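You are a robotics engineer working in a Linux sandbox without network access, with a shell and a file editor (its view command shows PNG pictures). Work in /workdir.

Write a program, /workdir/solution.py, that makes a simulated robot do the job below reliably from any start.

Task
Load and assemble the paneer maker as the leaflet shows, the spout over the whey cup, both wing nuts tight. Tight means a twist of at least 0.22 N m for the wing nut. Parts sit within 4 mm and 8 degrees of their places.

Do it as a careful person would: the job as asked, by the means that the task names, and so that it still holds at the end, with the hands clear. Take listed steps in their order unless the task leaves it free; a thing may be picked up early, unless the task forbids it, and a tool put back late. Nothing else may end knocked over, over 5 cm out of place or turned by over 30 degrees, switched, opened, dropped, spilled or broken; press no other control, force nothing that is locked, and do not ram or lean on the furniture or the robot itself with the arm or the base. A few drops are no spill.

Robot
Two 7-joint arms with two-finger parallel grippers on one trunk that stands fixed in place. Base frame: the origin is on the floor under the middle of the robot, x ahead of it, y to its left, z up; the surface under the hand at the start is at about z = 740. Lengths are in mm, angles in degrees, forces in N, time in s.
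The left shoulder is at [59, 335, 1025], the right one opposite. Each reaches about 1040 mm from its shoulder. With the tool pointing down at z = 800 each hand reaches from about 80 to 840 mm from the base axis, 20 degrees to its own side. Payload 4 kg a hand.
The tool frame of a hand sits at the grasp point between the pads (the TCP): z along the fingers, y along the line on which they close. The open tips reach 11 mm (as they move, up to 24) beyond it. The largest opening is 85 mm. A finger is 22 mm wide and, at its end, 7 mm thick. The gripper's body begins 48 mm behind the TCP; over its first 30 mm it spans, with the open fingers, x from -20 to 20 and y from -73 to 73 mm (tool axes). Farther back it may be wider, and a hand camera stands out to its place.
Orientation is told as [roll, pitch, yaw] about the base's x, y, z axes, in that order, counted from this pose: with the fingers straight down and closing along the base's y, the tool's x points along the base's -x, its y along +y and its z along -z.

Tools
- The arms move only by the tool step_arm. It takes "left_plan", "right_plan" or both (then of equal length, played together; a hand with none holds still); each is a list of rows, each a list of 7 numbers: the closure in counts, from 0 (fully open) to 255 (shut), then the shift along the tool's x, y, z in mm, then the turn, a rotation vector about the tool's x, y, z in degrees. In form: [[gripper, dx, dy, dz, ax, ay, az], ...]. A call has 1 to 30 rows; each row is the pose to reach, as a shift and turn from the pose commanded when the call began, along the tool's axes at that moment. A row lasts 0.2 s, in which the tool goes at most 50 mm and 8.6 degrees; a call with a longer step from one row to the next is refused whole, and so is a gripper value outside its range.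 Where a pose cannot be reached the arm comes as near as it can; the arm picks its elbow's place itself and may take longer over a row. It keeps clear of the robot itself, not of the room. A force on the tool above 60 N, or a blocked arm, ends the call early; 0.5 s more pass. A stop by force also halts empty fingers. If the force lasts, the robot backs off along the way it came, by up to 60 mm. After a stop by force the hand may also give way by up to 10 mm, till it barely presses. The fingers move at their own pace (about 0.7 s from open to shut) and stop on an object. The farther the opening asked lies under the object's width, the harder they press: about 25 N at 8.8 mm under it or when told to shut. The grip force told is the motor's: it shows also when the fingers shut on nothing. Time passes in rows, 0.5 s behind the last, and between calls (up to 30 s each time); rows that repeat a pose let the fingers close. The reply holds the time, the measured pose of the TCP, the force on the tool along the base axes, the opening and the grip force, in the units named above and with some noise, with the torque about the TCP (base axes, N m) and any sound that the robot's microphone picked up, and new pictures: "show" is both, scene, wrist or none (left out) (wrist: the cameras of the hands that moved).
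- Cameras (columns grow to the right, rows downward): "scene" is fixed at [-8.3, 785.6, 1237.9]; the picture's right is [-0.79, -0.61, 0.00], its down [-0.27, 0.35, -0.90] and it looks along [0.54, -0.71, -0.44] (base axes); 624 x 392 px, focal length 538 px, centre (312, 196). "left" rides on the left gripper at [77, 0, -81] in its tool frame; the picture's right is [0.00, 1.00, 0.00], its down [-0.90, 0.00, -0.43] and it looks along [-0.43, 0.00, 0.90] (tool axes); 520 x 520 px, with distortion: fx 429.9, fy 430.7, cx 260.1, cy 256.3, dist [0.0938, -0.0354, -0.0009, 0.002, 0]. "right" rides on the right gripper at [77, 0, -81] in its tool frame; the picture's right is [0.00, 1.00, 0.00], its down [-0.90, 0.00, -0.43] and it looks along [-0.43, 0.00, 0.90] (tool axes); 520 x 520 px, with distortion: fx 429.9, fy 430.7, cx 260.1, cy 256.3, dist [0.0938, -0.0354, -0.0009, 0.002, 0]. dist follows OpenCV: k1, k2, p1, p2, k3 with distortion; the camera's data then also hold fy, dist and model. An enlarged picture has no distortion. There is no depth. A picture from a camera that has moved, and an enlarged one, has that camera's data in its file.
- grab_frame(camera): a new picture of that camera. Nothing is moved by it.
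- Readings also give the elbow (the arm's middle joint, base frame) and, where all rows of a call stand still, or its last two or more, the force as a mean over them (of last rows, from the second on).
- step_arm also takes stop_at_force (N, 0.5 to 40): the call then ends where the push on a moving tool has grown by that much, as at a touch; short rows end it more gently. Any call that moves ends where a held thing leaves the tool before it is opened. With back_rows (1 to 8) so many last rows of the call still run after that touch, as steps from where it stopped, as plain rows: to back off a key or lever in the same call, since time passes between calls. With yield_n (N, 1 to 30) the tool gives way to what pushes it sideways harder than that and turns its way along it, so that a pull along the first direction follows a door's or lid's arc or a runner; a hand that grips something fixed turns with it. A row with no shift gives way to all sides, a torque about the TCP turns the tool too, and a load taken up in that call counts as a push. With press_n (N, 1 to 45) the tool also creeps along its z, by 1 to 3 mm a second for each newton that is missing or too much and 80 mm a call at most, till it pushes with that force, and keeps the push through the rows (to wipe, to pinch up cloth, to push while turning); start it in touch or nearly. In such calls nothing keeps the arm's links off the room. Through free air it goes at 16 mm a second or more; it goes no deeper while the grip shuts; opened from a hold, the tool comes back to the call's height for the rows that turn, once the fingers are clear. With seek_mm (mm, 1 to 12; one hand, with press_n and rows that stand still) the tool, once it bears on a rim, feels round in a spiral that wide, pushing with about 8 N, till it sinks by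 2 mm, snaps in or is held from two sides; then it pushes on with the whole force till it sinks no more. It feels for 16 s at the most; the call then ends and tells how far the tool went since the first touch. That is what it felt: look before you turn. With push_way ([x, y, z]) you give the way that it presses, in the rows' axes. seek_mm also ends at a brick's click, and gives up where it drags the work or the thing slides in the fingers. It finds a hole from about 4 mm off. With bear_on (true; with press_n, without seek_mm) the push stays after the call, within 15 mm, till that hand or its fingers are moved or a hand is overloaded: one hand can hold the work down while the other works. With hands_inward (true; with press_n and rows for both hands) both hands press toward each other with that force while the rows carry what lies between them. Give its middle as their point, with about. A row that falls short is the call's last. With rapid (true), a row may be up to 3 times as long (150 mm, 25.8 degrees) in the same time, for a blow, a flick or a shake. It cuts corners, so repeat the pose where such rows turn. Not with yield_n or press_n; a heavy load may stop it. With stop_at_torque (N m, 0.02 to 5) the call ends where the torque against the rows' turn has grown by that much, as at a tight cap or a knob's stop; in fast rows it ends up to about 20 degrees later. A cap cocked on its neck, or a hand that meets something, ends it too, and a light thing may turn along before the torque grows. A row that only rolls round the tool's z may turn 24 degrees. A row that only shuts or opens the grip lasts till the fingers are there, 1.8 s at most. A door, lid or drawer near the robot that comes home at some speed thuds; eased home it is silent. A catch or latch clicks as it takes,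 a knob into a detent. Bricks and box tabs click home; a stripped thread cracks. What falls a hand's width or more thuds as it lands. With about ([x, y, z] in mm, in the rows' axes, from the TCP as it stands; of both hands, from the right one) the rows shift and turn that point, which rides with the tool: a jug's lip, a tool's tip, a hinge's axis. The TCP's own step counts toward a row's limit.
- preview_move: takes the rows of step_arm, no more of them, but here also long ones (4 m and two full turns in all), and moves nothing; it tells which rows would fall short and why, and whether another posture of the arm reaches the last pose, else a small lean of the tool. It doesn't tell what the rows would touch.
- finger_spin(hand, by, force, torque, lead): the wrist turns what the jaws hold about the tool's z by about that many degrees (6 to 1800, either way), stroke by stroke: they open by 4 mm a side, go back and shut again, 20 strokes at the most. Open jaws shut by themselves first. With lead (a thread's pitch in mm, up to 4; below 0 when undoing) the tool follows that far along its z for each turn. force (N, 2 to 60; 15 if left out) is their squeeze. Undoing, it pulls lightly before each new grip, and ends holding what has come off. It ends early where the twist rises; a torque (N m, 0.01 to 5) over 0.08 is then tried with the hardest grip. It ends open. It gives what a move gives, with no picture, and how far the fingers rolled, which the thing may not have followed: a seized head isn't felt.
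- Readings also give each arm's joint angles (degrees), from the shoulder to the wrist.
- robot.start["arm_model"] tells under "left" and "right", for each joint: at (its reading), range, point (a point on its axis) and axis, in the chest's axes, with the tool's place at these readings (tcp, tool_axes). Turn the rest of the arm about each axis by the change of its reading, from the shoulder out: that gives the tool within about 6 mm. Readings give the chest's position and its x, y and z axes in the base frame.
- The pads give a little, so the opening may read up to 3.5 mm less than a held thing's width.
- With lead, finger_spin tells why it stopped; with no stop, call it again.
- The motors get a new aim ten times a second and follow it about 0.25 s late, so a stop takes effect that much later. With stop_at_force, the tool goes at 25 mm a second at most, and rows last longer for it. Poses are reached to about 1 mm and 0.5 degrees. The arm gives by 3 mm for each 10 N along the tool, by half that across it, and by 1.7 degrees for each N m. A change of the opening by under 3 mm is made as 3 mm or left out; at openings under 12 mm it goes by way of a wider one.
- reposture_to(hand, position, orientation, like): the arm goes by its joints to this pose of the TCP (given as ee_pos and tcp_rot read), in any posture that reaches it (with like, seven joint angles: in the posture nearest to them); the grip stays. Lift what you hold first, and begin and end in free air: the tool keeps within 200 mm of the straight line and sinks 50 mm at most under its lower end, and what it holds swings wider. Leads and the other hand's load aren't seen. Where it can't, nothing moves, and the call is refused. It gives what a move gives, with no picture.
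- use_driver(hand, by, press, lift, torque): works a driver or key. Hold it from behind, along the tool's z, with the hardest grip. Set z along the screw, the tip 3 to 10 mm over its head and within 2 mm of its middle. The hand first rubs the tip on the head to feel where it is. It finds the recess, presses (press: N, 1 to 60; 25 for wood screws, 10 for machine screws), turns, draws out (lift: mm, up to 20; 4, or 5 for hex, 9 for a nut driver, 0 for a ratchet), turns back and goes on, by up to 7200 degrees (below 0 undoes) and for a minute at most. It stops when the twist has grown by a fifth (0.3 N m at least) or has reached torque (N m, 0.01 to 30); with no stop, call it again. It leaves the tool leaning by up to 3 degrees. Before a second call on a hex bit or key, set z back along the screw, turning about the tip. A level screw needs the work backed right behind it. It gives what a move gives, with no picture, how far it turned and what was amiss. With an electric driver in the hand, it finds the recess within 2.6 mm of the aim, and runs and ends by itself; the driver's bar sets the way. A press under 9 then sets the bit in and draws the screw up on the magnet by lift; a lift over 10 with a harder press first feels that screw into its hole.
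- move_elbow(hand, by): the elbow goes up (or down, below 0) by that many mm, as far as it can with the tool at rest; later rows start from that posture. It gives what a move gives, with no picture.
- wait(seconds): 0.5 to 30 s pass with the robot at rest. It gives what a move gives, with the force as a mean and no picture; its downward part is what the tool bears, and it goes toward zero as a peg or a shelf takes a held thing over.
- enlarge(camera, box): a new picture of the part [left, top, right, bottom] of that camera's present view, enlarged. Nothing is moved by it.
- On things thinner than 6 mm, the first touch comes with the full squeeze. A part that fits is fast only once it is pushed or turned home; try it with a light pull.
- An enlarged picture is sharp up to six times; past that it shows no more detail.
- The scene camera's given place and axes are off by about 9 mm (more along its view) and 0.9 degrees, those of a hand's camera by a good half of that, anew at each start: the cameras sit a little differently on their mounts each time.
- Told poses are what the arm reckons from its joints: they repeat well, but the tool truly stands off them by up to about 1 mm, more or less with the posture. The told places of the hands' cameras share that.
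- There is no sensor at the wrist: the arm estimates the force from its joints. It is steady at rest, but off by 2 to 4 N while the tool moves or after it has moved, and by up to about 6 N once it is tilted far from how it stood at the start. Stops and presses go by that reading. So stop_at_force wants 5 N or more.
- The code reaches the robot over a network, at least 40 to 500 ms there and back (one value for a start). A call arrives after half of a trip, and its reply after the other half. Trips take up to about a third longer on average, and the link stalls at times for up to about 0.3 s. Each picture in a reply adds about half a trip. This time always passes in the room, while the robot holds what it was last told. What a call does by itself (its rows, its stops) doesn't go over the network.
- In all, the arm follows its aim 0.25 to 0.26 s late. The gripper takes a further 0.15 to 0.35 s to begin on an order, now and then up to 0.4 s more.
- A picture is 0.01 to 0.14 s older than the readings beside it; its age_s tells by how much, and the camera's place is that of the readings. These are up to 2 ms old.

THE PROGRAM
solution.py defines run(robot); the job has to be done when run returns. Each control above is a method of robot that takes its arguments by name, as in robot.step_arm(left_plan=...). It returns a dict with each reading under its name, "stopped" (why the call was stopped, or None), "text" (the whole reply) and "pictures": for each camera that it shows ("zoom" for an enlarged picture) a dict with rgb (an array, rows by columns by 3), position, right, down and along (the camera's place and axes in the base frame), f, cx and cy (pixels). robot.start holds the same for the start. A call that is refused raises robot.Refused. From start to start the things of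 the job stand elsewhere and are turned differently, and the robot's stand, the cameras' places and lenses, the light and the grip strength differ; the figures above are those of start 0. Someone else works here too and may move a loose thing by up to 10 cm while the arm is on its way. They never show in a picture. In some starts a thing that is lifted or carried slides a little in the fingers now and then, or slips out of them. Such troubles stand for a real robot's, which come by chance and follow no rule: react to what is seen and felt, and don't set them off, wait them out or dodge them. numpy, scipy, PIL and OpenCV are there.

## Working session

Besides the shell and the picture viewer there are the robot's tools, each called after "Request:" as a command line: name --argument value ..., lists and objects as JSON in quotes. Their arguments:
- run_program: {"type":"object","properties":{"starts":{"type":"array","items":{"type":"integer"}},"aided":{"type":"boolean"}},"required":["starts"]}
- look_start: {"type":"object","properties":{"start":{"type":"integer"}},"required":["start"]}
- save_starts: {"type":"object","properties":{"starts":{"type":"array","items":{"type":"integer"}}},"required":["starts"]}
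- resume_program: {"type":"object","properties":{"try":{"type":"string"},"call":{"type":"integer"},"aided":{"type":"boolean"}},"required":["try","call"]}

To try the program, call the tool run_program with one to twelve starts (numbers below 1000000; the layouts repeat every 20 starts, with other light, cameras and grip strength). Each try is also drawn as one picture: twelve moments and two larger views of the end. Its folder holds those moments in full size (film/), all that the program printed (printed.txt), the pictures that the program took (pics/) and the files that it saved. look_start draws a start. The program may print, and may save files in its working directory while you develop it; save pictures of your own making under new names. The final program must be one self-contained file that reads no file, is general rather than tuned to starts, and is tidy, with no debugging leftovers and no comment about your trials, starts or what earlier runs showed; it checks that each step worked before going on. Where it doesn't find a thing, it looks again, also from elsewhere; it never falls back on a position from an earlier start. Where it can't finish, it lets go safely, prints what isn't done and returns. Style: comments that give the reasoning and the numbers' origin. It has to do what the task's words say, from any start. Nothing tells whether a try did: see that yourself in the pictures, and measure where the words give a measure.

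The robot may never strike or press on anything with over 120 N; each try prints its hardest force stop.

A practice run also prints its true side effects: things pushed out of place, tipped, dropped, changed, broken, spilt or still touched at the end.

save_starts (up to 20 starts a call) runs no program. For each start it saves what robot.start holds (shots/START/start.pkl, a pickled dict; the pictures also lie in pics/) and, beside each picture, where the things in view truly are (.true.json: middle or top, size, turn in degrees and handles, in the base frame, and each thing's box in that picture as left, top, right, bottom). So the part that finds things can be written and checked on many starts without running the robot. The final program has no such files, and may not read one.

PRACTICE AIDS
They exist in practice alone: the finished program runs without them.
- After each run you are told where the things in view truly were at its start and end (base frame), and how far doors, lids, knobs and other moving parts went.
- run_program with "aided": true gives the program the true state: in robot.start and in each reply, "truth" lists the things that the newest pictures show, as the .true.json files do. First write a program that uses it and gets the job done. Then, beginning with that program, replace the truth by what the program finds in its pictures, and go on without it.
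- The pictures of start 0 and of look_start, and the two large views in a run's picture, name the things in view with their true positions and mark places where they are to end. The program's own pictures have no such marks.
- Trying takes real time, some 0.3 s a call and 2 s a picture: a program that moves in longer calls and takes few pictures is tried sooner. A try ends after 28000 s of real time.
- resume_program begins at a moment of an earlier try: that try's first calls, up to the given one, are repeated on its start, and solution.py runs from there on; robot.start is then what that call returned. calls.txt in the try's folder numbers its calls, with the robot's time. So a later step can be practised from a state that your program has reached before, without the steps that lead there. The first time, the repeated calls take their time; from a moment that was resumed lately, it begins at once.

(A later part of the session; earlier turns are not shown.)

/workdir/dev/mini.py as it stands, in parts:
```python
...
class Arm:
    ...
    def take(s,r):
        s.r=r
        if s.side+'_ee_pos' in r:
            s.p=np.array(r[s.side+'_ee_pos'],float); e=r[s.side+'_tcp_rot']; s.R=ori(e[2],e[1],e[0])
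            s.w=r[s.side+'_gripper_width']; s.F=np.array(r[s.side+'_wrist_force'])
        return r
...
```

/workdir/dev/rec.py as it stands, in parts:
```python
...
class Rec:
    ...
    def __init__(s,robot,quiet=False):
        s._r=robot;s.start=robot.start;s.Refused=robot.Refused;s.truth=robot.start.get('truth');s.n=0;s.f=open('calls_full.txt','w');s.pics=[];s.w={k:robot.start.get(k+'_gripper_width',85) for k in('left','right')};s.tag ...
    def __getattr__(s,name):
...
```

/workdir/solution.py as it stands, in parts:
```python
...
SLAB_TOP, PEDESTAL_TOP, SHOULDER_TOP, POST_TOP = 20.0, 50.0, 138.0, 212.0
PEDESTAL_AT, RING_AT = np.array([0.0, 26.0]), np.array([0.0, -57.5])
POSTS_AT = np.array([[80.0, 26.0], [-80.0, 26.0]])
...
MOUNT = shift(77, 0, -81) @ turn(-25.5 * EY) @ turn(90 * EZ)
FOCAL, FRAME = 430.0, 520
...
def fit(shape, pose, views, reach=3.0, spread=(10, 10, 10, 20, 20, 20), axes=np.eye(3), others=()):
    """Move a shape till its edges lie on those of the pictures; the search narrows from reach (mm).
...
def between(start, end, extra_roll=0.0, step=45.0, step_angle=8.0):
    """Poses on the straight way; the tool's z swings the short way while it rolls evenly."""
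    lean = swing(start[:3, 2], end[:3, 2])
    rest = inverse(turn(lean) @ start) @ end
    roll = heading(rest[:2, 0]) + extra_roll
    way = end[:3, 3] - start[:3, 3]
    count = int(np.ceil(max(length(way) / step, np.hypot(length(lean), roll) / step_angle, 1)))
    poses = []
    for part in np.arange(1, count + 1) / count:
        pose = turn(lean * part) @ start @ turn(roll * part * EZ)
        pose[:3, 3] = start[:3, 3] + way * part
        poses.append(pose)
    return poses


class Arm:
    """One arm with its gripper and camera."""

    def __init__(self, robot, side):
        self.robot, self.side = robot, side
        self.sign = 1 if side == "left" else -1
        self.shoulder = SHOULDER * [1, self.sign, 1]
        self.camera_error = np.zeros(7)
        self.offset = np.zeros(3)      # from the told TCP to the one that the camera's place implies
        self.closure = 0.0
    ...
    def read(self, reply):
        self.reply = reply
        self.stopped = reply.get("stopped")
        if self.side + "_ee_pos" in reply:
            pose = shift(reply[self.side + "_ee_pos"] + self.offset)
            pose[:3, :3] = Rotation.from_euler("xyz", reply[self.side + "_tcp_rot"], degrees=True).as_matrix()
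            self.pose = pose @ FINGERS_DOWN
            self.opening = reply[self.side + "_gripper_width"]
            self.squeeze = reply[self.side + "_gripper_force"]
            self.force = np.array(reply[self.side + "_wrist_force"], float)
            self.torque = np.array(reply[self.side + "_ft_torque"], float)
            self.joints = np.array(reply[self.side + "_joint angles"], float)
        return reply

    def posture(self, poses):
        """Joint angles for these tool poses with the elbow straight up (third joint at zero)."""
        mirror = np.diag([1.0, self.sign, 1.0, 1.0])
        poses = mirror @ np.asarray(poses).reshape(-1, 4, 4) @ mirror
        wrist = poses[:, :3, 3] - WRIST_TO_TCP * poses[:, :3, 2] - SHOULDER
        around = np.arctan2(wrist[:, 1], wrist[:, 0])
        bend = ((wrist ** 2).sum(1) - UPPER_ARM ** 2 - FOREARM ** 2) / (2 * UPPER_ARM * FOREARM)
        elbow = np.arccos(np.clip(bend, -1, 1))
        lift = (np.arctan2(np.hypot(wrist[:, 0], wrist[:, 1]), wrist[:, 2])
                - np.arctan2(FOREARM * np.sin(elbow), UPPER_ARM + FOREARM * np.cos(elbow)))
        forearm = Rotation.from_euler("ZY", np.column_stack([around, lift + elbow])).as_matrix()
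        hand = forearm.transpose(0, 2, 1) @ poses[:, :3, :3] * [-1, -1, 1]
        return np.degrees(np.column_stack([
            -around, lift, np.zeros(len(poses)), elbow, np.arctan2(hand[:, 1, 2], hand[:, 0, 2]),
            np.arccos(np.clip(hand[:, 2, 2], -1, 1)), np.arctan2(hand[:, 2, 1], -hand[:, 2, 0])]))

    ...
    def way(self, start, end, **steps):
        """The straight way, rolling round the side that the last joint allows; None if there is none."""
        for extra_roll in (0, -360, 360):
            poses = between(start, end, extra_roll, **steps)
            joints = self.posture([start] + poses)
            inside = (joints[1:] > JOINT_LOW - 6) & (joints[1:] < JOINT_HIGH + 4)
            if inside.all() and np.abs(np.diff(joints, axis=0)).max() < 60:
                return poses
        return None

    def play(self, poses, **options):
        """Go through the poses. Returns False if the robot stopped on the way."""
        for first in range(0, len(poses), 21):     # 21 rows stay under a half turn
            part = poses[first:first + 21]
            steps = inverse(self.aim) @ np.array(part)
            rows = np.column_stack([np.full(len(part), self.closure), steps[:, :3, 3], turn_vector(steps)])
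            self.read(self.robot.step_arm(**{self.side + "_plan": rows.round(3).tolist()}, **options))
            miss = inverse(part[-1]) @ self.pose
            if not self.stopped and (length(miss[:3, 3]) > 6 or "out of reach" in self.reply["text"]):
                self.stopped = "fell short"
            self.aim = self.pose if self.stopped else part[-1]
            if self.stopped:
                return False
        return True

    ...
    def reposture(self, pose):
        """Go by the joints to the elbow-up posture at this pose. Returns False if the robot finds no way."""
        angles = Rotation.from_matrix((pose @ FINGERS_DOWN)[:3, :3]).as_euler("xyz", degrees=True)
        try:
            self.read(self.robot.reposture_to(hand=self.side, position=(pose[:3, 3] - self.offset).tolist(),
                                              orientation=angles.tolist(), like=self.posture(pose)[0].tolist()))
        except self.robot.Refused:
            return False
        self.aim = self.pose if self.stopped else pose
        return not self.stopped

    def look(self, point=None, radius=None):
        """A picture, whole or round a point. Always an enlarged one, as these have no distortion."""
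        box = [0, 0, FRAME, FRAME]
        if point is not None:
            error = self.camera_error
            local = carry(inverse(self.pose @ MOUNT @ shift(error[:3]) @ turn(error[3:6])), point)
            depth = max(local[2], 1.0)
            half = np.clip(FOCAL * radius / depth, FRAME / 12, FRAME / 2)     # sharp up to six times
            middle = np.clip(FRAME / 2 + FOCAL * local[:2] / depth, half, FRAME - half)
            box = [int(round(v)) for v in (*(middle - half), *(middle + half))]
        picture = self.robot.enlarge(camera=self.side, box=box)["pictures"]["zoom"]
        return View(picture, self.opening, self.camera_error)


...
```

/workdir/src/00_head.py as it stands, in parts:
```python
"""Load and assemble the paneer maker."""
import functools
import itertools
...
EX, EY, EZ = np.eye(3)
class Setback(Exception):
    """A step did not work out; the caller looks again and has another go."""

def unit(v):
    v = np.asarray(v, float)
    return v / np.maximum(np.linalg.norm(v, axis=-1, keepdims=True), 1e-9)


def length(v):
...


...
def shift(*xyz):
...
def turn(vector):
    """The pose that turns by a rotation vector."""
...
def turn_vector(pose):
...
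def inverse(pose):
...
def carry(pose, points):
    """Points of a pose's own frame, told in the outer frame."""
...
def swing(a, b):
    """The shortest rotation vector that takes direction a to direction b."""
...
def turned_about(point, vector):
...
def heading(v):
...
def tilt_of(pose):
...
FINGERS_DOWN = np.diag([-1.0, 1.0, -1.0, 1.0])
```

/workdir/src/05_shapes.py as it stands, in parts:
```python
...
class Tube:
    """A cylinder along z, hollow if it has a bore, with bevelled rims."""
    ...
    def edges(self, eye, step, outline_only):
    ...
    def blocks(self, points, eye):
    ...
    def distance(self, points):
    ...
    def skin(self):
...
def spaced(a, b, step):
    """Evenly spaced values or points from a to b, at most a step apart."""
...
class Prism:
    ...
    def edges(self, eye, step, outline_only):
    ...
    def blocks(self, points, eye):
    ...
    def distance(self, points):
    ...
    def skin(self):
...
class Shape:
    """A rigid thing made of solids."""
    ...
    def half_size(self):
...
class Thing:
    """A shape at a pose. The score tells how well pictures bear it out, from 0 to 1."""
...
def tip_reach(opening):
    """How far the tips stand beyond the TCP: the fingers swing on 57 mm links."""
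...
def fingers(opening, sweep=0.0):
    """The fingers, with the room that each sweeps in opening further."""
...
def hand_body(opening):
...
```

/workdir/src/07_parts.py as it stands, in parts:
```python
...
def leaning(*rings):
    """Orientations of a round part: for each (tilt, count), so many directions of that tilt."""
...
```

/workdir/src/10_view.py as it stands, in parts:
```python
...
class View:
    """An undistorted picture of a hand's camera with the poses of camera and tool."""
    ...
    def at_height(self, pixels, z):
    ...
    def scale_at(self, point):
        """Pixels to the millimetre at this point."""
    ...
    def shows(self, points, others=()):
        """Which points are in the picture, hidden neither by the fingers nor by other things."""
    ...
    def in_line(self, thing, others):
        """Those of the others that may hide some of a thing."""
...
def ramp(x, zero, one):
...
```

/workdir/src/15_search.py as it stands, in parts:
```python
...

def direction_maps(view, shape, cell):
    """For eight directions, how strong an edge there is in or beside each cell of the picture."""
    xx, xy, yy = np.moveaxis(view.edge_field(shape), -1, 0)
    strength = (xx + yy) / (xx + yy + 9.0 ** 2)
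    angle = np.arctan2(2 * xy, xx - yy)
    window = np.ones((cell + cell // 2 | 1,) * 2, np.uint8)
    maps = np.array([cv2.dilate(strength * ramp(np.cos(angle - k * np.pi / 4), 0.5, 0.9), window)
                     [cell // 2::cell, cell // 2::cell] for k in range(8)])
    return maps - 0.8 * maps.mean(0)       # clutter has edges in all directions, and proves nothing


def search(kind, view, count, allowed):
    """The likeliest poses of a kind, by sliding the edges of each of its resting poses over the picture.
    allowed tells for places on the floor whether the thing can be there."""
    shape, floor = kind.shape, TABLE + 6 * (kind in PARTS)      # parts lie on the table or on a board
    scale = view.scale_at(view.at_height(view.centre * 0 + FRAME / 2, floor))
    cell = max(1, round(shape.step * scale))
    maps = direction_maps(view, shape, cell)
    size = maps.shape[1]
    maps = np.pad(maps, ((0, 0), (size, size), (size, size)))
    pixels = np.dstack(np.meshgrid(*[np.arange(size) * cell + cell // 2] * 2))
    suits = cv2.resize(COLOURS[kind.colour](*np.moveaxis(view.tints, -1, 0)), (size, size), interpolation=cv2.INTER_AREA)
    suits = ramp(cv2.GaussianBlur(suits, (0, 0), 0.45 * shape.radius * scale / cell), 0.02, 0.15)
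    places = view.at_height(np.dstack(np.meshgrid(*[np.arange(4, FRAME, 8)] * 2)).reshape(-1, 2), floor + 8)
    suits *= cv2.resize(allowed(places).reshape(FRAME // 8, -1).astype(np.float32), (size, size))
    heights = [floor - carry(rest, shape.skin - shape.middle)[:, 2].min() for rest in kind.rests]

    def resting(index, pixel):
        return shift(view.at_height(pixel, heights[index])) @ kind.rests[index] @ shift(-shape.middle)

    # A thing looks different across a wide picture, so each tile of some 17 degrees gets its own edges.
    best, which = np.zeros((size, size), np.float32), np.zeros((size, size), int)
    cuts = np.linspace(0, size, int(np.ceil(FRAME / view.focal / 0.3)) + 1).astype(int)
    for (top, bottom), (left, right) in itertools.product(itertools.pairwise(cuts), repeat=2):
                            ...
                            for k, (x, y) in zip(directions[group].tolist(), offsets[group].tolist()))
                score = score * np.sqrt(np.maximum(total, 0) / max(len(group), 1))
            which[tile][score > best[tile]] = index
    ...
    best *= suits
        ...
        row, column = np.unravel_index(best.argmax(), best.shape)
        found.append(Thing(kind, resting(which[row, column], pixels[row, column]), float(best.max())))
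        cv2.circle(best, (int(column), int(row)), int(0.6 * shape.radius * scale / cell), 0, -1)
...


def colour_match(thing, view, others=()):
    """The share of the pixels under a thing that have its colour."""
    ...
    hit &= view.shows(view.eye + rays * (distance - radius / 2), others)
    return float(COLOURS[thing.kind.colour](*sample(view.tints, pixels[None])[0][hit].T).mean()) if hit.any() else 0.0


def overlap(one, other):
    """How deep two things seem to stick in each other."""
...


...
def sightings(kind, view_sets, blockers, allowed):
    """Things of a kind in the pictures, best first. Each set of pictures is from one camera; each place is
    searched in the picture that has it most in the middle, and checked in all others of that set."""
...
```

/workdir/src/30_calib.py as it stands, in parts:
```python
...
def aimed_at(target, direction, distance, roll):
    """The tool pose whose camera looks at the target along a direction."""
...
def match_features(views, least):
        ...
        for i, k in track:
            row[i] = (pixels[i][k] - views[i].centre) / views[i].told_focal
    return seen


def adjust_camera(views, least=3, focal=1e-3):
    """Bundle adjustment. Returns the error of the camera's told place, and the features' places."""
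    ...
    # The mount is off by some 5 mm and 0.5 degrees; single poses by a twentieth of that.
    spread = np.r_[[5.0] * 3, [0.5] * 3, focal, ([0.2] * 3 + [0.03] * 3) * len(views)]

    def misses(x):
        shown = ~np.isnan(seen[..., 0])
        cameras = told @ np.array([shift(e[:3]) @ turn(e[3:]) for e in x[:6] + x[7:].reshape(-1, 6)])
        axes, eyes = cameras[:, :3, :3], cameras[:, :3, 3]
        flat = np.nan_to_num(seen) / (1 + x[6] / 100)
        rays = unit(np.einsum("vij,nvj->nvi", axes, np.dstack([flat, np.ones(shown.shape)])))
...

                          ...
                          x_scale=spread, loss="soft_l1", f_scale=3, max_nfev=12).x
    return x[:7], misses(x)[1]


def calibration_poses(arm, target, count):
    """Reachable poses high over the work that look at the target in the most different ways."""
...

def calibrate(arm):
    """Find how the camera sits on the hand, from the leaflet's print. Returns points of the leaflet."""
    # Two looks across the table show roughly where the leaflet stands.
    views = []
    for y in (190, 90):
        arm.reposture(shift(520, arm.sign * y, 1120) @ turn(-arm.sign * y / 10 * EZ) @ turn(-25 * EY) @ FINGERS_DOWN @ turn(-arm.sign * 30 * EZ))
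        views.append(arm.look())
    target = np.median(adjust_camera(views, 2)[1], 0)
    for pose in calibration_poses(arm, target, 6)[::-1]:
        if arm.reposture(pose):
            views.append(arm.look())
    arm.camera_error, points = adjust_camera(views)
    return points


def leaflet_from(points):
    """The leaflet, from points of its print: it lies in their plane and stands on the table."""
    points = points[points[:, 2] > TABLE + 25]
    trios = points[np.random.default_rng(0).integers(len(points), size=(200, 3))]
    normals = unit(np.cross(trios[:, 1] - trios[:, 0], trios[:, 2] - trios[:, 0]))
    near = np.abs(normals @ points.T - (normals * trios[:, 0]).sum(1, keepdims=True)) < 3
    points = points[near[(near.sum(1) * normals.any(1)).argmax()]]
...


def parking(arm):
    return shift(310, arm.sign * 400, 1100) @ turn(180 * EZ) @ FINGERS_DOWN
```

```bash
cd /workdir && python3 - <<'E'
s=open('src/15_search.py').read()
s=s.replace('''def search(kind, view, count, allowed):
    """The likeliest poses of a kind, by sliding the edges of each of its resting poses over the picture.
    allowed tells for places on the floor whether the thing can be there."""
    shape, floor = kind.shape, TABLE + 6 * (kind in PARTS)      # parts lie on the table or on a board
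    scale = view.scale_at(view.at_height(view.centre * 0 + FRAME / 2, floor))
''','''def search(shape, rests, floor, view, count, allowed):
    """The likeliest poses of a thing that lies at the floor's height, by sliding the edges of each of its
    resting poses over the picture. allowed tells for places in a view whether the thing can be there."""
    scale = view.scale_at(view.at_height((FRAME / 2, FRAME / 2), floor))
''')
s=s.replace("COLOURS[kind.colour]","COLOURS[shape.colour]").replace("allowed(places).reshape","allowed(places, view).reshape").replace("kind.rests","rests").replace("Thing(kind, resting","Thing(shape, resting").replace("thing.kind.colour","thing.shape.colour")
s=s[:s.index("def overlap(")]
s+='''def best_of(things):
    return max(things, key=lambda thing: thing.score)


def checked(thing, views, others, reach):
    """A thing fitted to those pictures that show it, and scored by its colour as well as its edges."""
    views = [view for view in views if view.shows(thing.skin[::3]).mean() > (0.6 if thing.shape in PARTS else 0.15)]
    if not views:
        return Thing(thing.shape, thing.pose)
    spread = (10, 10, 8, 20, 20, 20) if thing.shape in PARTS else (15, 15, 2, 0.01, 0.01, 5)     # fixtures stay level
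    thing = fit(thing, views, others, reach, spread)
    thing.score *= max(ramp(colour_match(thing, view, view.in_line(thing, others)), 0.1, 0.7) for view in views)
    return thing


def sightings(kind, rests, floor, views, others, allowed):
    """Things of a kind in the pictures, best first. Each is checked in all pictures of the same camera."""
    def in_sight(places, view):
        return allowed(places, view) & view.shows(places, others)

    found = [(thing, view.side) for view in views for thing in search(kind, rests, floor, view, kind.count + 1, in_sight)]
    found = [checked(thing, [view for view in views if view.side == side], others, 3 + 2 * kind.step)
             for thing, side in sorted(found, key=lambda pair: -pair[0].score)[:4 * kind.count + 3]]
    return sorted(found, key=lambda thing: -thing.score)


def recognise(guess, views, others):
    """The exact pose of a part in close pictures from two sides; afresh if the guess does not fit well."""
    kind = guess.shape
    found = [checked(guess, views, others, 4)]
    if found[0].score < 0.45 or kind is NUT:      # a nut has many poses that fit by half
        found += [checked(start, views, others, 4) for view in views
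                  for start in search(kind, kind.rests + kind.spills, max(TABLE, guess.skin[:, 2].min()), view, 2,
                                      lambda places, view: view.shows(places))]
    return checked(checked(best_of(found), views, others, 2.5), views, others, 1.2)
'''
open('src/15_search.py','w').write(s)

s=open('src/30_calib.py').read()
s=s.replace("views[i].told_focal","views[i].focal").replace("def adjust_camera(views, least=3, focal=1e-3):","def adjust_camera(views, least):")
s=s.replace("[0.5] * 3, focal, (","[0.5] * 3, (").replace("x[7:].reshape","x[6:].reshape").replace("np.nan_to_num(seen) / (1 + x[6] / 100)","np.nan_to_num(seen)").replace("return x[:7], misses","return x[:6], misses")
a=s.index("def calibrate(arm):");b=s.index("def leaflet_from")
s=s[:a]+'''def calibrate(arm):
    """Find how the camera sits on the hand, from the leaflet's print. Returns points of the leaflet."""
    views, offsets = [], []

    def look_from(poses):
        for pose in poses:
            if arm.reposture(pose):
                told = arm.pose[:3, 3]
                views.append(arm.look())
                offsets.append(views[-1].tool[:3, 3] - told)

    # Two looks across the table show roughly where the leaflet stands.
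    look_from(shift(520, arm.sign * y, 1120) @ turn(-arm.sign * y / 10 * EZ) @ turn(-25 * EY)
              @ FINGERS_DOWN @ turn(-arm.sign * 30 * EZ) for y in (190, 90))
    look_from(calibration_poses(arm, np.median(adjust_camera(views, 2)[1], 0), 6)[::-1])
    arm.camera_error, points = adjust_camera(views, 3)
    arm.camera_offset = np.mean(offsets, 0)
    return points


'''+s[b:]
s=s[:s.index("\n\ndef parking")]
open('src/30_calib.py','w').write(s)
E
cat > src/20_arm.py <<'E'


# ---------------------------------------------------------------- the arms

UPPER_ARM, FOREARM, WRIST_TO_TCP = 420.8, 314.3, 309.5    # from the told arm model
SHOULDER = np.array([60.0, 330.0, 1025.0])                # the left one
FOREARM_SHAPE = Shape(Tube(46, -FOREARM, 0))
# Joint ranges to plan in: inside the told ones, off the stretched elbow and wrist, and off the trunk.
JOINT_LOW = np.array([-150, -60, -90, 20, -125, 14, -160])
JOINT_HIGH = np.array([62, 110, 90, 140, 125, 110, 160])
FULL_OPENING = 85.2


def between(start, end, step, step_angle=7.5, extra_roll=0.0):
    """Poses on the straight way; the tool's z swings the short way while it rolls evenly."""
    lean = swing(start[:3, 2], end[:3, 2])
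    rest = inverse(turn(lean) @ start) @ end
    roll = heading(rest[:2, 0]) + extra_roll
    way = end[:3, 3] - start[:3, 3]
    count = int(np.ceil(max(length(way) / step, np.hypot(length(lean), roll) / step_angle, 1)))
    poses = []
    for part in np.arange(1, count + 1) / count:
        pose = turn(lean * part) @ start @ turn(roll * part * EZ)
        pose[:3, 3] = start[:3, 3] + way * part
        poses.append(pose)
    return poses


class Arm:
    """One arm with its gripper and camera."""

    def __init__(self, robot, side):
        self.robot, self.side = robot, side
        self.sign = 1 if side == "left" else -1
        self.shoulder = SHOULDER * [1, self.sign, 1]
        self.camera_offset, self.camera_error = np.zeros(3), np.zeros(6)
        self.closure = 0.0
        self.read(robot.start)

    def read(self, reply):
        self.stopped = reply.get("stopped")
        pose = shift(reply[self.side + "_ee_pos"])
        pose[:3, :3] = Rotation.from_euler("xyz", reply[self.side + "_tcp_rot"], degrees=True).as_matrix()
        self.pose = pose @ FINGERS_DOWN
        self.opening = reply[self.side + "_gripper_width"]
        self.squeeze = reply[self.side + "_gripper_force"]
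        self.force = np.array(reply[self.side + "_wrist_force"], float)
        self.torque = np.array(reply[self.side + "_ft_torque"], float)
        self.joints = np.array(reply[self.side + "_joint angles"], float)
        return reply

    def posture(self, poses):
        """Joint angles for these tool poses with the elbow straight up (third joint at zero).
        The right arm is the left one's mirror image."""
        mirror = np.diag([1.0, self.sign, 1.0, 1.0])
        poses = mirror @ np.asarray(poses).reshape(-1, 4, 4) @ mirror
        wrist = poses[:, :3, 3] - WRIST_TO_TCP * poses[:, :3, 2] - SHOULDER
        around = np.arctan2(wrist[:, 1], wrist[:, 0])
        bend = ((wrist ** 2).sum(1) - UPPER_ARM ** 2 - FOREARM ** 2) / (2 * UPPER_ARM * FOREARM)
        elbow = np.arccos(np.clip(bend, -1, 1))
        lift = (np.arctan2(np.hypot(wrist[:, 0], wrist[:, 1]), wrist[:, 2])
                - np.arctan2(FOREARM * np.sin(elbow), UPPER_ARM + FOREARM * np.cos(elbow)))
        forearm = Rotation.from_euler("ZY", np.column_stack([around, lift + elbow])).as_matrix()
        hand = forearm.transpose(0, 2, 1) @ poses[:, :3, :3] * [-1, -1, 1]
        return np.degrees(np.column_stack([
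            -around, lift, np.zeros(len(poses)), elbow, np.arctan2(hand[:, 1, 2], hand[:, 0, 2]),
            np.arccos(np.clip(hand[:, 2, 2], -1, 1)), np.arctan2(hand[:, 2, 1], -hand[:, 2, 0])]))

    def leeway(self, poses):
        """How far the joints stay inside their ranges at these poses."""
        joints = self.posture(poses)
        return np.minimum(joints - JOINT_LOW, JOINT_HIGH - joints).min(1)

    def reaches(self, poses):
        return self.leeway(poses) > 0

    def strain(self, poses):
        """A cost for each pose: an upright hand and joints far from their ends are best."""
        leeway = self.leeway(poses)
        tilt = np.degrees(np.arccos(np.clip(-poses[..., 2, 2], -1, 1)))
        return np.where(leeway > 0, ramp(leeway, 20, 0) + (tilt / 40) ** 2 + (self.posture(poses)[:, 6] / 300) ** 2, np.inf)

    def forearm(self, pose):
        around, lift, _, elbow = self.posture(pose)[0, :4]
        return Thing(FOREARM_SHAPE, shift(carry(pose, -WRIST_TO_TCP * EZ))
                     @ turn(-self.sign * around * EZ) @ turn((lift + elbow) * EY))

    def way(self, start, end, step):
        """The straight way, rolling round the side that the last joint allows; None if there is none."""
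        for extra_roll in (0, -360, 360):
            poses = between(start, end, step, extra_roll=extra_roll)
            if self.leeway(poses).min() > -4 and np.abs(np.diff(self.posture([start] + poses), axis=0)).max() < 60:
                return poses
        return None

    def send(self, rows, **options):
        rows = np.column_stack([np.full(len(rows), self.closure), rows])
        try:
            reply = self.read(self.robot.step_arm(**{self.side + "_plan": rows.round(3).tolist()}, **options))
        except self.robot.Refused as why:
            raise Setback(f"the robot refused a move: {why}") from None
        if not self.stopped and "out of reach" in reply["text"]:
            self.stopped = "out of reach"

    def play(self, poses, **options):
        """Go through the poses. Returns False if the robot stopped on the way.
        The rows count from the measured pose, so each call makes up for what the last one missed."""
        for first in range(0, len(poses), 23):     # 23 rows stay under a half turn
            part = poses[first:first + 23]
            steps = inverse(self.pose) @ np.array(part)
            self.send(np.hstack([steps[:, :3, 3], turn_vector(steps)]), **options)
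            if not self.stopped and length((part[-1] - self.pose)[:3, 3]) > 6:
                self.stopped = "fell short"
            if self.stopped:
                return False
        return True

    def move(self, pose, step, **options):
        return self.play(between(self.pose, pose, step), **options)

    def set_opening(self, width):
        closure = float(np.clip(round(255 * (1 - width / FULL_OPENING)), 0, 255))
        if closure != self.closure:
            self.closure = closure
            self.send(np.zeros((1, 6)))

    def reposture(self, pose):
        """Go by the joints to the elbow-up posture at this pose. Returns False if the robot finds no way."""
        angles = Rotation.from_matrix((pose @ FINGERS_DOWN)[:3, :3]).as_euler("xyz", degrees=True)
        try:
            self.read(self.robot.reposture_to(hand=self.side, position=pose[:3, 3].tolist(),
                                              orientation=angles.tolist(), like=self.posture(pose)[0].tolist()))
        except self.robot.Refused:
            return False
        return not self.stopped

    def picture(self, middle, half):
        """A square cut of the camera's view. Always an enlarged picture, as these have no distortion."""
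        middle = np.clip(middle, half, FRAME - half)
        box = [int(round(v)) for v in (*(middle - half), *(middle + half))]
        picture = self.robot.enlarge(camera=self.side, box=box)["pictures"]["zoom"]
        view = View(picture, self.side, self.opening, self.camera_offset, self.camera_error)
        self.pose = view.tool      # newer than the last move's reading
        return view

    def look(self, point=None, radius=None):
        """A picture, whole or round a point."""
        if point is None:
            return self.picture(np.zeros(2), FRAME // 2)
        local = carry(inverse(self.pose @ MOUNT @ shift(self.camera_error[:3]) @ turn(self.camera_error[3:])), point)
        scale = FOCAL / max(local[2], 1.0)
        return self.picture(np.round(FRAME / 2 + scale * local[:2]),
                            int(np.clip(scale * radius, FRAME / 12, FRAME / 2)))      # sharp up to six times

    def look_in_quarters(self):
        """The whole view as four overlapping pictures, for things of a fingernail's size."""
        return [self.picture(np.array(corner), int(0.29 * FRAME)) for corner in itertools.product((0, FRAME), repeat=2)]
E
cat > src/40_bench.py <<'E'


# ---------------------------------------------------------------- what goes where

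class Place:
    """Where a part is to sit: its pose on the base, or on the table if it is only put aside.
    entry: how far above that pose it comes free. spins: the turns about z that do not matter."""

    def __init__(self, kind, at, height, entry, spins=ALL_ROUND, on_base=True):
        self.kind, self.pose, self.entry, self.spins, self.on_base = kind, shift(*at, height), entry, spins, on_base
        self.on_post = on_base and abs(at[0]) > 0


def on_posts(kind, height):
    return [Place(kind, at, height, POST_TOP - height) for at in POSTS_AT]


# The leaflet's steps. The heights add up from the parts' thicknesses; a nut slides 8 mm on before it bites.
PLACES = [Place(CUP, RING_AT, SLAB_TOP, 6),
          Place(DISH, PEDESTAL_AT, PEDESTAL_TOP, 8.5, ONE_WAY),      # unturned, the spout is over the cup
          Place(DISC, PEDESTAL_AT, 53.5, 12), Place(CAKE, PEDESTAL_AT, 61.5, 4),
          Place(DISC, PEDESTAL_AT, 77.5, 2), Place(CAKE, PEDESTAL_AT, 85.5, 2),
          Place(HOOP, PEDESTAL_AT, 53.5, 48), Place(FOLLOWER, PEDESTAL_AT, 101.5, 14),
          Place(BAR, PEDESTAL_AT, SHOULDER_TOP, POST_TOP - SHOULDER_TOP, EITHER_WAY),
          *on_posts(SEAT, 152), *on_posts(SPRING, 160), *on_posts(WASHER, 190), *on_posts(NUT, POST_TOP - 8)]


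class Bench:
    """What stands on the table, as last seen."""

    def __init__(self):
        self.leaflet = self.base = None
        self.boards = []
        self.fitted = {}      # the part at each place that is done
        self.loose = []       # the other parts
        self.doubts = []      # sightings that a close look did not bear out

    @property
    def firm(self):
        return [thing for thing in (TABLE_TOP, *self.boards, self.leaflet, self.base, *self.fitted.values()) if thing]

    def things(self, but=None):
        return [thing for thing in self.firm + self.loose if thing is not but]

    def blockers(self, but=None):
        """The things that can hide others."""
        return [thing for thing in self.things(but) if thing is not TABLE_TOP and thing not in self.boards]

    def goal(self, place):
        return self.base.pose @ place.pose if place.on_base else place.pose

    def move_base(self, base):
        for part in self.fitted.values():
            part.pose = base.pose @ inverse(self.base.pose) @ part.pose
        self.base = base

    def wanted(self, kind):
        """How many parts of a kind are not yet fitted."""
        return kind.count - sum(part.shape is kind for part in self.fitted.values())

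    def take_stock(self, found):
        """Keep the likeliest of the known and the newly found loose parts, one to a spot."""
        def girth(part):
            return part.shape.half_size[:2].min()

        def same_spot(one, other):
            if BAR in (one.shape, other.shape) or other in self.fitted.values():
                return one.gap([other]) < -3 or length(one.middle - other.middle) < 6
            return length((one.middle - other.middle)[:2]) < 0.7 * (girth(one) + girth(other))

        for part in found:
            part.score *= 0.6 ** sum(doubt.shape is part.shape and same_spot(doubt, part) for doubt in self.doubts)
        candidates, self.loose = sorted(found + self.loose, key=lambda part: -part.score), []
        for part in candidates:
            if (part.score > GLIMPSED and sum(other.shape is part.shape for other in self.loose) < self.wanted(part.shape)
                    and not any(same_spot(part, other) for other in (*self.loose, *self.fitted.values()))
                    and abs(part.gap(self.firm)) < 6):      # it has to lie on something
                self.loose.append(part)

    def free_spots(self, part, near):
        """Places on the boards with room for a part and for fingers round it, the nearest first."""
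        reach = part.shape.half_size[:2].max()
        spots = np.vstack([carry(board.pose, [(x, y, BOARD_THICKNESS) for x in spaced(reach - 135, 135 - reach, 25)
                                              for y in spaced(reach - 120, 120 - reach, 25)]) for board in self.boards])
        room = np.min([thing.distance(spots + 4 * EZ) for thing in self.blockers(part)], 0) - reach
        order = np.argsort(np.linalg.norm(spots - near, axis=1) + 300 * ramp(room, 35, 8))
        return [Place(part.shape, spot[:2], spot[2], 2, on_base=False) for spot in spots[order][room[order] > 8]]
E
cat > src/50_plan.py <<'E'


# ---------------------------------------------------------------- how to take hold

class Grip:
    """How a kind of part is held. width: across the jaws. top: the height of the gripped faces' upper end.
    bites: how far the tips reach down these faces, the best first. spots: where on the part, with a cost."""

    def __init__(self, width, top, bites, spots=((0, np.eye(4)),), most_lean=60, soft=False):
        self.width, self.top, self.bites, self.spots, self.most_lean = width, top, bites, spots, most_lean
        # The jaws press fully when asked for 9 mm less than the width. Curd gives 0.8 N for each millimetre
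        # and is spoilt from 7 N, so 5 mm hold it with ten times its weight and do it no harm.
        self.soft, self.ask = soft, max(0, width - (5 if soft else 11))

    def holds(self, arm):
        return arm.squeeze > 0.8 if self.soft else max(1.5, self.width - 6) < arm.opening < self.width + 3

    @functools.cached_property
    def styles(self):
        """(cost, lean, tool pose in the part's frame), cheapest first. The hand may lean about the line on
        which the jaws close; a thin part is then taken near the pads' lower corner."""
        styles = []
        for (cost, spot), (rank, bite), lean, aside in itertools.product(
                self.spots, enumerate(self.bites), (0, 10, -10, 20, -20, 30, -30, 45, -45, 60, -60), (0, 7, -7)):
            pose = (shift(0, 0, self.top - bite) @ turn(lean * EY) @ FINGERS_DOWN
                    @ shift(-aside, 0, -tip_reach(self.width)))
            off_centre = abs(carry(inverse(pose), (self.top - bite / 2) * EZ)[0])
            if abs(lean) <= self.most_lean and off_centre < 7.5:
                styles.append((cost + 0.8 * rank + off_centre / 12 + (lean / 25) ** 2, abs(lean), spot @ pose))
        return sorted(styles, key=lambda style: style[0])


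GRIPS = {
    CUP: Grip(41, 24.5, (14, 10)),
    # The dish is wider than the jaws open, so they pinch its wall, away from the spout.
    DISH: Grip(3.6, 15.5, (10, 7.5), [(0, turn(a * EZ) @ shift(0, 44.7, 0) @ flip)
                                      for a in range(-150, 151, 15) for flip in EITHER_WAY], most_lean=20),
    DISC: Grip(54, 8, (6.5, 5, 3.5)),
    CAKE: Grip(51.6, 15.5, (13.5, 11, 8), soft=True),
    HOOP: Grip(62, 62, (20, 12)),
    FOLLOWER: Grip(50, 36, (12, 8)),
    BAR: Grip(32, 14, (12, 9), [(abs(x) / 25, shift(x, 0, 0)) for x in (0, 20, -20, 40, -40)], most_lean=30),
    SEAT: Grip(26, 8, (6.5, 5, 3.5)),
    SPRING: Grip(18, 30, (18, 13)),
    WASHER: Grip(23, 5, (3.8, 2.8)),
    NUT: Grip(39.6, 19.7, (14, 11, 8), [(0, turn(90 * EZ))])}      # by the ends of its wings

BACK_OFF = 42.0       # the hand waits and looks so far short of a grasp
LOOK_HEIGHT = 22.0    # from so far above its entry, a held part no longer hides the post under it
RELEASE = 3.0         # each finger opens so far to let go


def crowding(worker, pose, part, sweep):
    """A cost for how near the hand comes to other things while it holds a part; infinite where it touches."""
    bench, width = worker.bench, GRIPS[part.shape].width
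    tips = Thing(fingers(width, sweep), pose)
    if tips.gap(bench.firm) < 0.6:
        return np.inf
    beside = tips.gap([other for other in bench.loose if other is not part])
    above = min(thing.gap(bench.things(part)) for thing in (Thing(hand_body(width + 2 * sweep), pose), worker.forearm(pose)))
    return 2 * ramp(beside, 10, 1) + 2 * ramp(above, 14, 4) if beside > 1 and above > 4 else np.inf


def easiest(worker, poses, passes, more_cost, limit):
    """(cost, pose) for the cheapest of these tool poses, if under the limit. The hand has to reach the
    poses that it passes on its way to each, too."""
    strain = np.max([worker.strain(some) for some in (poses, *passes)], 0)
    best = np.inf, None
    for index in np.argsort(strain):
        if strain[index] + 0.1 >= min(best[0], limit):
            break
        cost = strain[index] + more_cost(poses[index])
        if cost < min(best[0], limit):
            best = cost, poses[index]
    return best


def plan_release(worker, part, style, place, limit=np.inf):
    """(cost, tool pose) for setting a part down at a place when it is held in this style."""
    poses = worker.bench.goal(place) @ place.spins @ style
    return easiest(worker, poses, [shift(0, 0, place.entry + LOOK_HEIGHT) @ poses],
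                   lambda pose: crowding(worker, pose, part, RELEASE), limit)


def right_way_up(part):
    """The part, told with its z upward if both of its ends are alike."""
    if part.shape.either_end_up and part.pose[2, 2] < 0:
        part.pose = part.pose @ turned_about(part.shape.middle, 180 * EX)
    return part


Plan = collections.namedtuple("Plan", "cost worker place style grasp sweep release")


def plan_transfer(worker, part, place):
    """The cheapest way for a hand to take a part to a place in one grip; None if there is none."""
    kind = part.shape
    # Heights from different pictures disagree by a millimetre, so plan with the part right on its support.
    sink = np.clip(part.gap(worker.bench.firm), -3, 3)
    twins = shift(0, 0, -sink) @ part.pose @ kind.twins
    if kind.either_end_up and tilt_of(part.pose) > 60:
        twins = np.vstack([twins, twins @ turned_about(kind.middle, 180 * EX)])
    best, limit = None, np.inf
    for cost, lean, style in GRIPS[kind].styles:
        if lean > 30 and place.on_base:      # the camera would see too little of the base
            continue
        poses = twins @ style
        poses = poses[poses[:, 2, 2] < -0.5]
        for sweep, penalty in ((6.0, 0), (RELEASE, 1.5)):
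            if cost + penalty >= limit or not len(poses):
                break
            taking, grasp = easiest(worker, poses, [poses @ shift(0, 0, -BACK_OFF), shift(0, 0, BACK_OFF) @ poses],
                                    lambda pose: penalty + crowding(worker, pose, part, sweep), limit - cost)
            if grasp is not None:
                putting, release = plan_release(worker, part, style, place, limit - cost - taking)
                if release is not None:
                    best = Plan(cost + taking + putting, worker, place, style, shift(0, 0, sink) @ grasp, sweep, release)
                    limit = best.cost - 0.3      # only a clearly better way is worth more search
                break
    return best
E
cat > src/60_worker.py <<'E'


# ---------------------------------------------------------------- an arm at work

TOUCH = 7.0               # N; the force reading wanders by up to 4 N while the arm moves
TRAVEL_HEIGHT = 890.0     # the TCP crosses the table no lower, so that a held hoop clears a standing one


@functools.cache
def sight_lines(distance):
    """Directions to look in, and for each the tool poses that look at the origin that way."""
    directions = [-pose[:3, 2] for pose in leaning((0, 1), (20, 8), (36, 12), (52, 12))]
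    return np.array(directions), np.array([[aimed_at(np.zeros(3), direction, distance, roll)
                                            for roll in range(0, 360, 30)] for direction in directions])


class Worker(Arm):
    """An arm that minds what stands on the table, and moves parts."""

    def __init__(self, robot, side, bench):
        super().__init__(robot, side)
        self.bench = bench
        self.held = None      # the part in the jaws, with its pose in the tool frame
        self.chance = np.random.default_rng(0)
        self.parking = shift(310, self.sign * 400, 1100) @ turn(180 * EZ) @ FINGERS_DOWN

    # -------- getting about

    def load(self, pose):
        """What the hand holds at this pose, as a list."""
        return [Thing(self.held.shape, pose @ self.held.pose, self.held.score)] if self.held else []

    def room(self, pose):
        opening, things = round(self.opening), self.bench.things()
        return min(thing.gap(things) for thing in (Thing(fingers(opening), pose), Thing(hand_body(opening), pose),
                                                   self.forearm(pose), *self.load(pose)))

    def raised(self, pose, height):
        """The pose lifted to a height, then drawn to the middle of the arm's range as far as it needs."""
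        pose = shift(0, 0, max(0, height - pose[2, 3])) @ pose
        out = (carry(pose, -WRIST_TO_TCP * EZ) - self.shoulder) * [1, 1, 0]
        poses = [shift(way) @ pose for way in spaced(np.zeros(3), 400 * unit(out) - out, 10)]
        return poses[np.argmax(self.leeway(poses) > -1)]

    def route(self, end):
        """Poses that lead up, across and down to the end, at the least height that is clear."""
        start, step = self.pose, 30 if self.held else 40
        tight = min(self.room(start), self.room(end), 5) - 1.5      # going up or down, no worse than at the ends
        lowest = min(start[2, 3], end[2, 3])
        if length((end - start)[:2, 3]) > 60:
            lowest = max(lowest, TRAVEL_HEIGHT)
        upright = shift(self.shoulder + 420 * unit((end[:3, 3] - self.shoulder) * [1, 1, 0]) + 75 * EZ)
        for detour in ([], [upright @ turn(180 * EZ) @ FINGERS_DOWN]):
            for height in np.arange(lowest, max(lowest, 1140) + 1, 35):
                corners = [start, self.raised(start, height), *detour, self.raised(end, height), end]
                legs = [self.way(a, b, step) for a, b in itertools.pairwise(corners)]
                if None in legs:
                    continue
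                across = [corners[1]] + sum(legs[1:-1], [])
                if (all(self.room(pose) > 12 for pose in across[::-4] + across)
                        and all(self.room(pose) > tight for pose in legs[0] + legs[-1])):
                    # The arm follows a row late, so each corner is given twice to keep it from being cut.
                    return [pose for leg, a in zip(legs, corners) if not np.allclose(a, leg[-1]) for pose in leg + leg[-1:]]
        raise Setback("there is no clear way for the arm")

    def travel(self, end):
        arrived = self.play(self.route(end))
        self.check_hold()
        if not arrived:
            raise Setback(f"the arm stopped on its way: {self.stopped}")

    def park(self):
        if length((self.pose - self.parking)[:3, 3]) > 20:
            self.travel(self.parking)

    def tour(self, thing, distance=230):
        """Stop at two places from which the camera sees a thing, at least 33 degrees apart."""
        directions, poses = (np.concatenate(pair) for pair in zip(sight_lines(distance), sight_lines(distance + 90)))
        poses = shift(thing.middle) @ poses
        hidden = np.zeros(len(directions))
        points = thing.skin[::len(thing.shape.skin) // 60 + 1]
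        for index, direction in enumerate(directions):
            hidden[index] = np.any([other.blocks(points, thing.middle - distance * direction)
                                    for other in self.bench.blockers(thing)], 0).mean()
        # A little chance makes a second look differ from the first.
        costs = 4 * hidden + 0.8 * (np.arange(len(hidden)) >= len(hidden) / 2) + 0.4 * self.chance.random(len(hidden))
        costs = (costs + 1 + directions[:, 2])[:, None] + self.strain(poses.reshape(-1, 4, 4)).reshape(len(poses), -1) / 2
        for _ in range(2):
            turning = np.linalg.norm(poses[..., :3, :3] - self.pose[:3, :3], axis=(2, 3)) / 2
            for index in zip(*np.unravel_index(np.argsort(costs + turning, None), costs.shape)):
                if costs[index] == np.inf:
                    raise Setback("there is no place to look from")
                if self.room(poses[index]) > 18:
                    break
            self.travel(poses[index])
            yield
            costs[directions @ directions[index[0]] > np.cos(np.radians(33))] = np.inf

    # -------- taking and putting

    def check_hold(self):
        """A part that has left the jaws is noted as lying somewhere under them."""
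        if self.held and not GRIPS[self.held.shape].holds(self):
            part, = self.load(self.pose)
            self.held = None
            raise Lost(f"the {part.shape.name} is not in the fingers", part)

    def feel_to(self, poses):
        """Go slowly through the poses till something is in the way. Returns how much of the way is left."""
        self.play(poses, stop_at_force=TOUCH)
        self.check_hold()
        return length((poses[-1] - self.pose)[:3, 3]) if self.stopped else 0.0

    def pick(self, part, plan):
        bench, grip = self.bench, GRIPS[part.shape]
        self.set_opening(max(grip.width + 2 * plan.sweep, 13))     # under 12 mm the jaws go by way of a wider opening
        self.travel(plan.grasp @ shift(0, 0, -BACK_OFF))
        view = self.look(part.middle, part.shape.radius + 10)
        seen = fit(part, [view], bench.blockers(part), 2.5, (2, 2, 0.1, 1, 1, 2))
        trace("pregrasp", locals())
        if seen.score < 0.35 * part.score:
            raise Setback(f"the {part.shape.name} is no longer where it was")
        grasp = shift((seen.middle - part.middle) / 2) @ plan.grasp      # both looks count alike
        close = grasp @ shift(0, 0, -6)
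        left = self.feel_to(between(self.pose, close, 4) + between(close, grasp, 1.5))
        if left > 2.5:
            self.move(grasp @ shift(0, 0, -BACK_OFF), 10)
            raise Setback(f"the fingers met something {left:.0f} mm short of the {part.shape.name}")
        if left:
            self.move(shift(0, 0, 0.8) @ self.pose, 2)
        self.set_opening(grip.ask)
        trace("grip", locals())
        if not grip.holds(self):
            width = self.opening
            self.set_opening(max(width, grip.width) + 10)
            self.move(grasp @ shift(0, 0, -BACK_OFF), 10)
            raise Setback(f"the jaws closed to {width:.0f} mm, which is not the {part.shape.name}")
        bench.loose.remove(part)
        self.held = Thing(part.shape, inverse(self.pose) @ grasp @ inverse(plan.style), part.score)
        self.held.pose[1, 3] = inverse(plan.style)[1, 3]       # the jaws have centred it
        self.move(shift(0, 0, BACK_OFF) @ self.pose, 8)
        self.check_hold()

    def measure_hold(self, view):
        """See how the part sits in the jaws. It can slide along the pads and swing between them."""
        part, = self.load(view.tool)
        spread = (1.5, 0.4, 1, 1, 4, 1.5)
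        seen = fit(part, [view], [], 2, spread, view.tool[:3, :3])
        if seen.score < 0.6 * part.score:
            pinch = (tip_reach(self.opening) - 3) * EZ
            other = best_of(fit(Thing(part.shape, shift(0, 0, -slide) @ view.tool @ turned_about(pinch, swung * EY)
                                      @ self.held.pose), [view], [], 3, np.multiply(spread, 3), view.tool[:3, :3])
                            for slide in (0, 3, 6, 10) for swung in (0, 15, -15))
            if other.score > seen.score + 0.1:
                seen = other
        trace("hold", locals())
        if seen.score > GLIMPSED:
            self.held.pose = inverse(view.tool) @ seen.pose

    def lined_up(self, place, goal):
        """The tool pose, nearest to the present one, that has the held part at the goal."""
        now = self.pose @ self.held.pose
        if place.spins is ALL_ROUND:
            wanted = turn(swing(now[:3, 2], goal[:3, 2])) @ now
            wanted[:3, 3] = goal[:3, 3]
        else:
            wanted = max(goal @ place.spins, key=lambda pose: pose[:3, 0] @ now[:3, 0])
        return wanted @ inverse(self.held.pose)

    def lower(self, release, entry):
        """Lower the held part to its seat. Returns False, back at the height to look from, if it catches."""
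        above = shift(0, 0, entry + 4) @ release
        self.play(between(self.pose, above, 8, 3) + [above])
        self.check_hold()
        left = self.feel_to([above] + between(above, shift(0, 0, 0.3) @ release, 1.8))
        trace("lower", locals())
        if left > 2.5:
            self.move(shift(0, 0, entry + LOOK_HEIGHT) @ release, 6)
            self.check_hold()
        return left <= 2.5

    def let_go(self, rise):
        """Open the jaws and draw the hand up. Returns the part as it was left."""
        part, = self.load(self.pose)
        self.held = None
        self.set_opening(max(GRIPS[part.shape].width + 2 * RELEASE, 13))
        self.move(shift(0, 0, rise) @ self.pose, 8)
        return part
E
python3 - <<'E'
s=open('/workdir/src/00_head.py').read()
s=s.replace("import functools","import collections\nimport functools")
s=s.replace('''def unit(v):''','''class Lost(Setback):
    """A part has gone from where it was last known to be."""

    def __init__(self, why, part):
        super().__init__(why)
        self.part = part


def trace(what, values):
    pass


def unit(v):''')
open('/workdir/src/00_head.py','w').write(s)
s=open('/workdir/src/15_search.py').read()
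s=s.replace('''def direction_maps(''','''# True things score 0.3 to 0.8, and grain or shadows that chance to fit stay under 0.2.
GLIMPSED, SEEN = 0.13, 0.22


def direction_maps(''')
open('/workdir/src/15_search.py','w').write(s)
E
```

```text
(no output)
```

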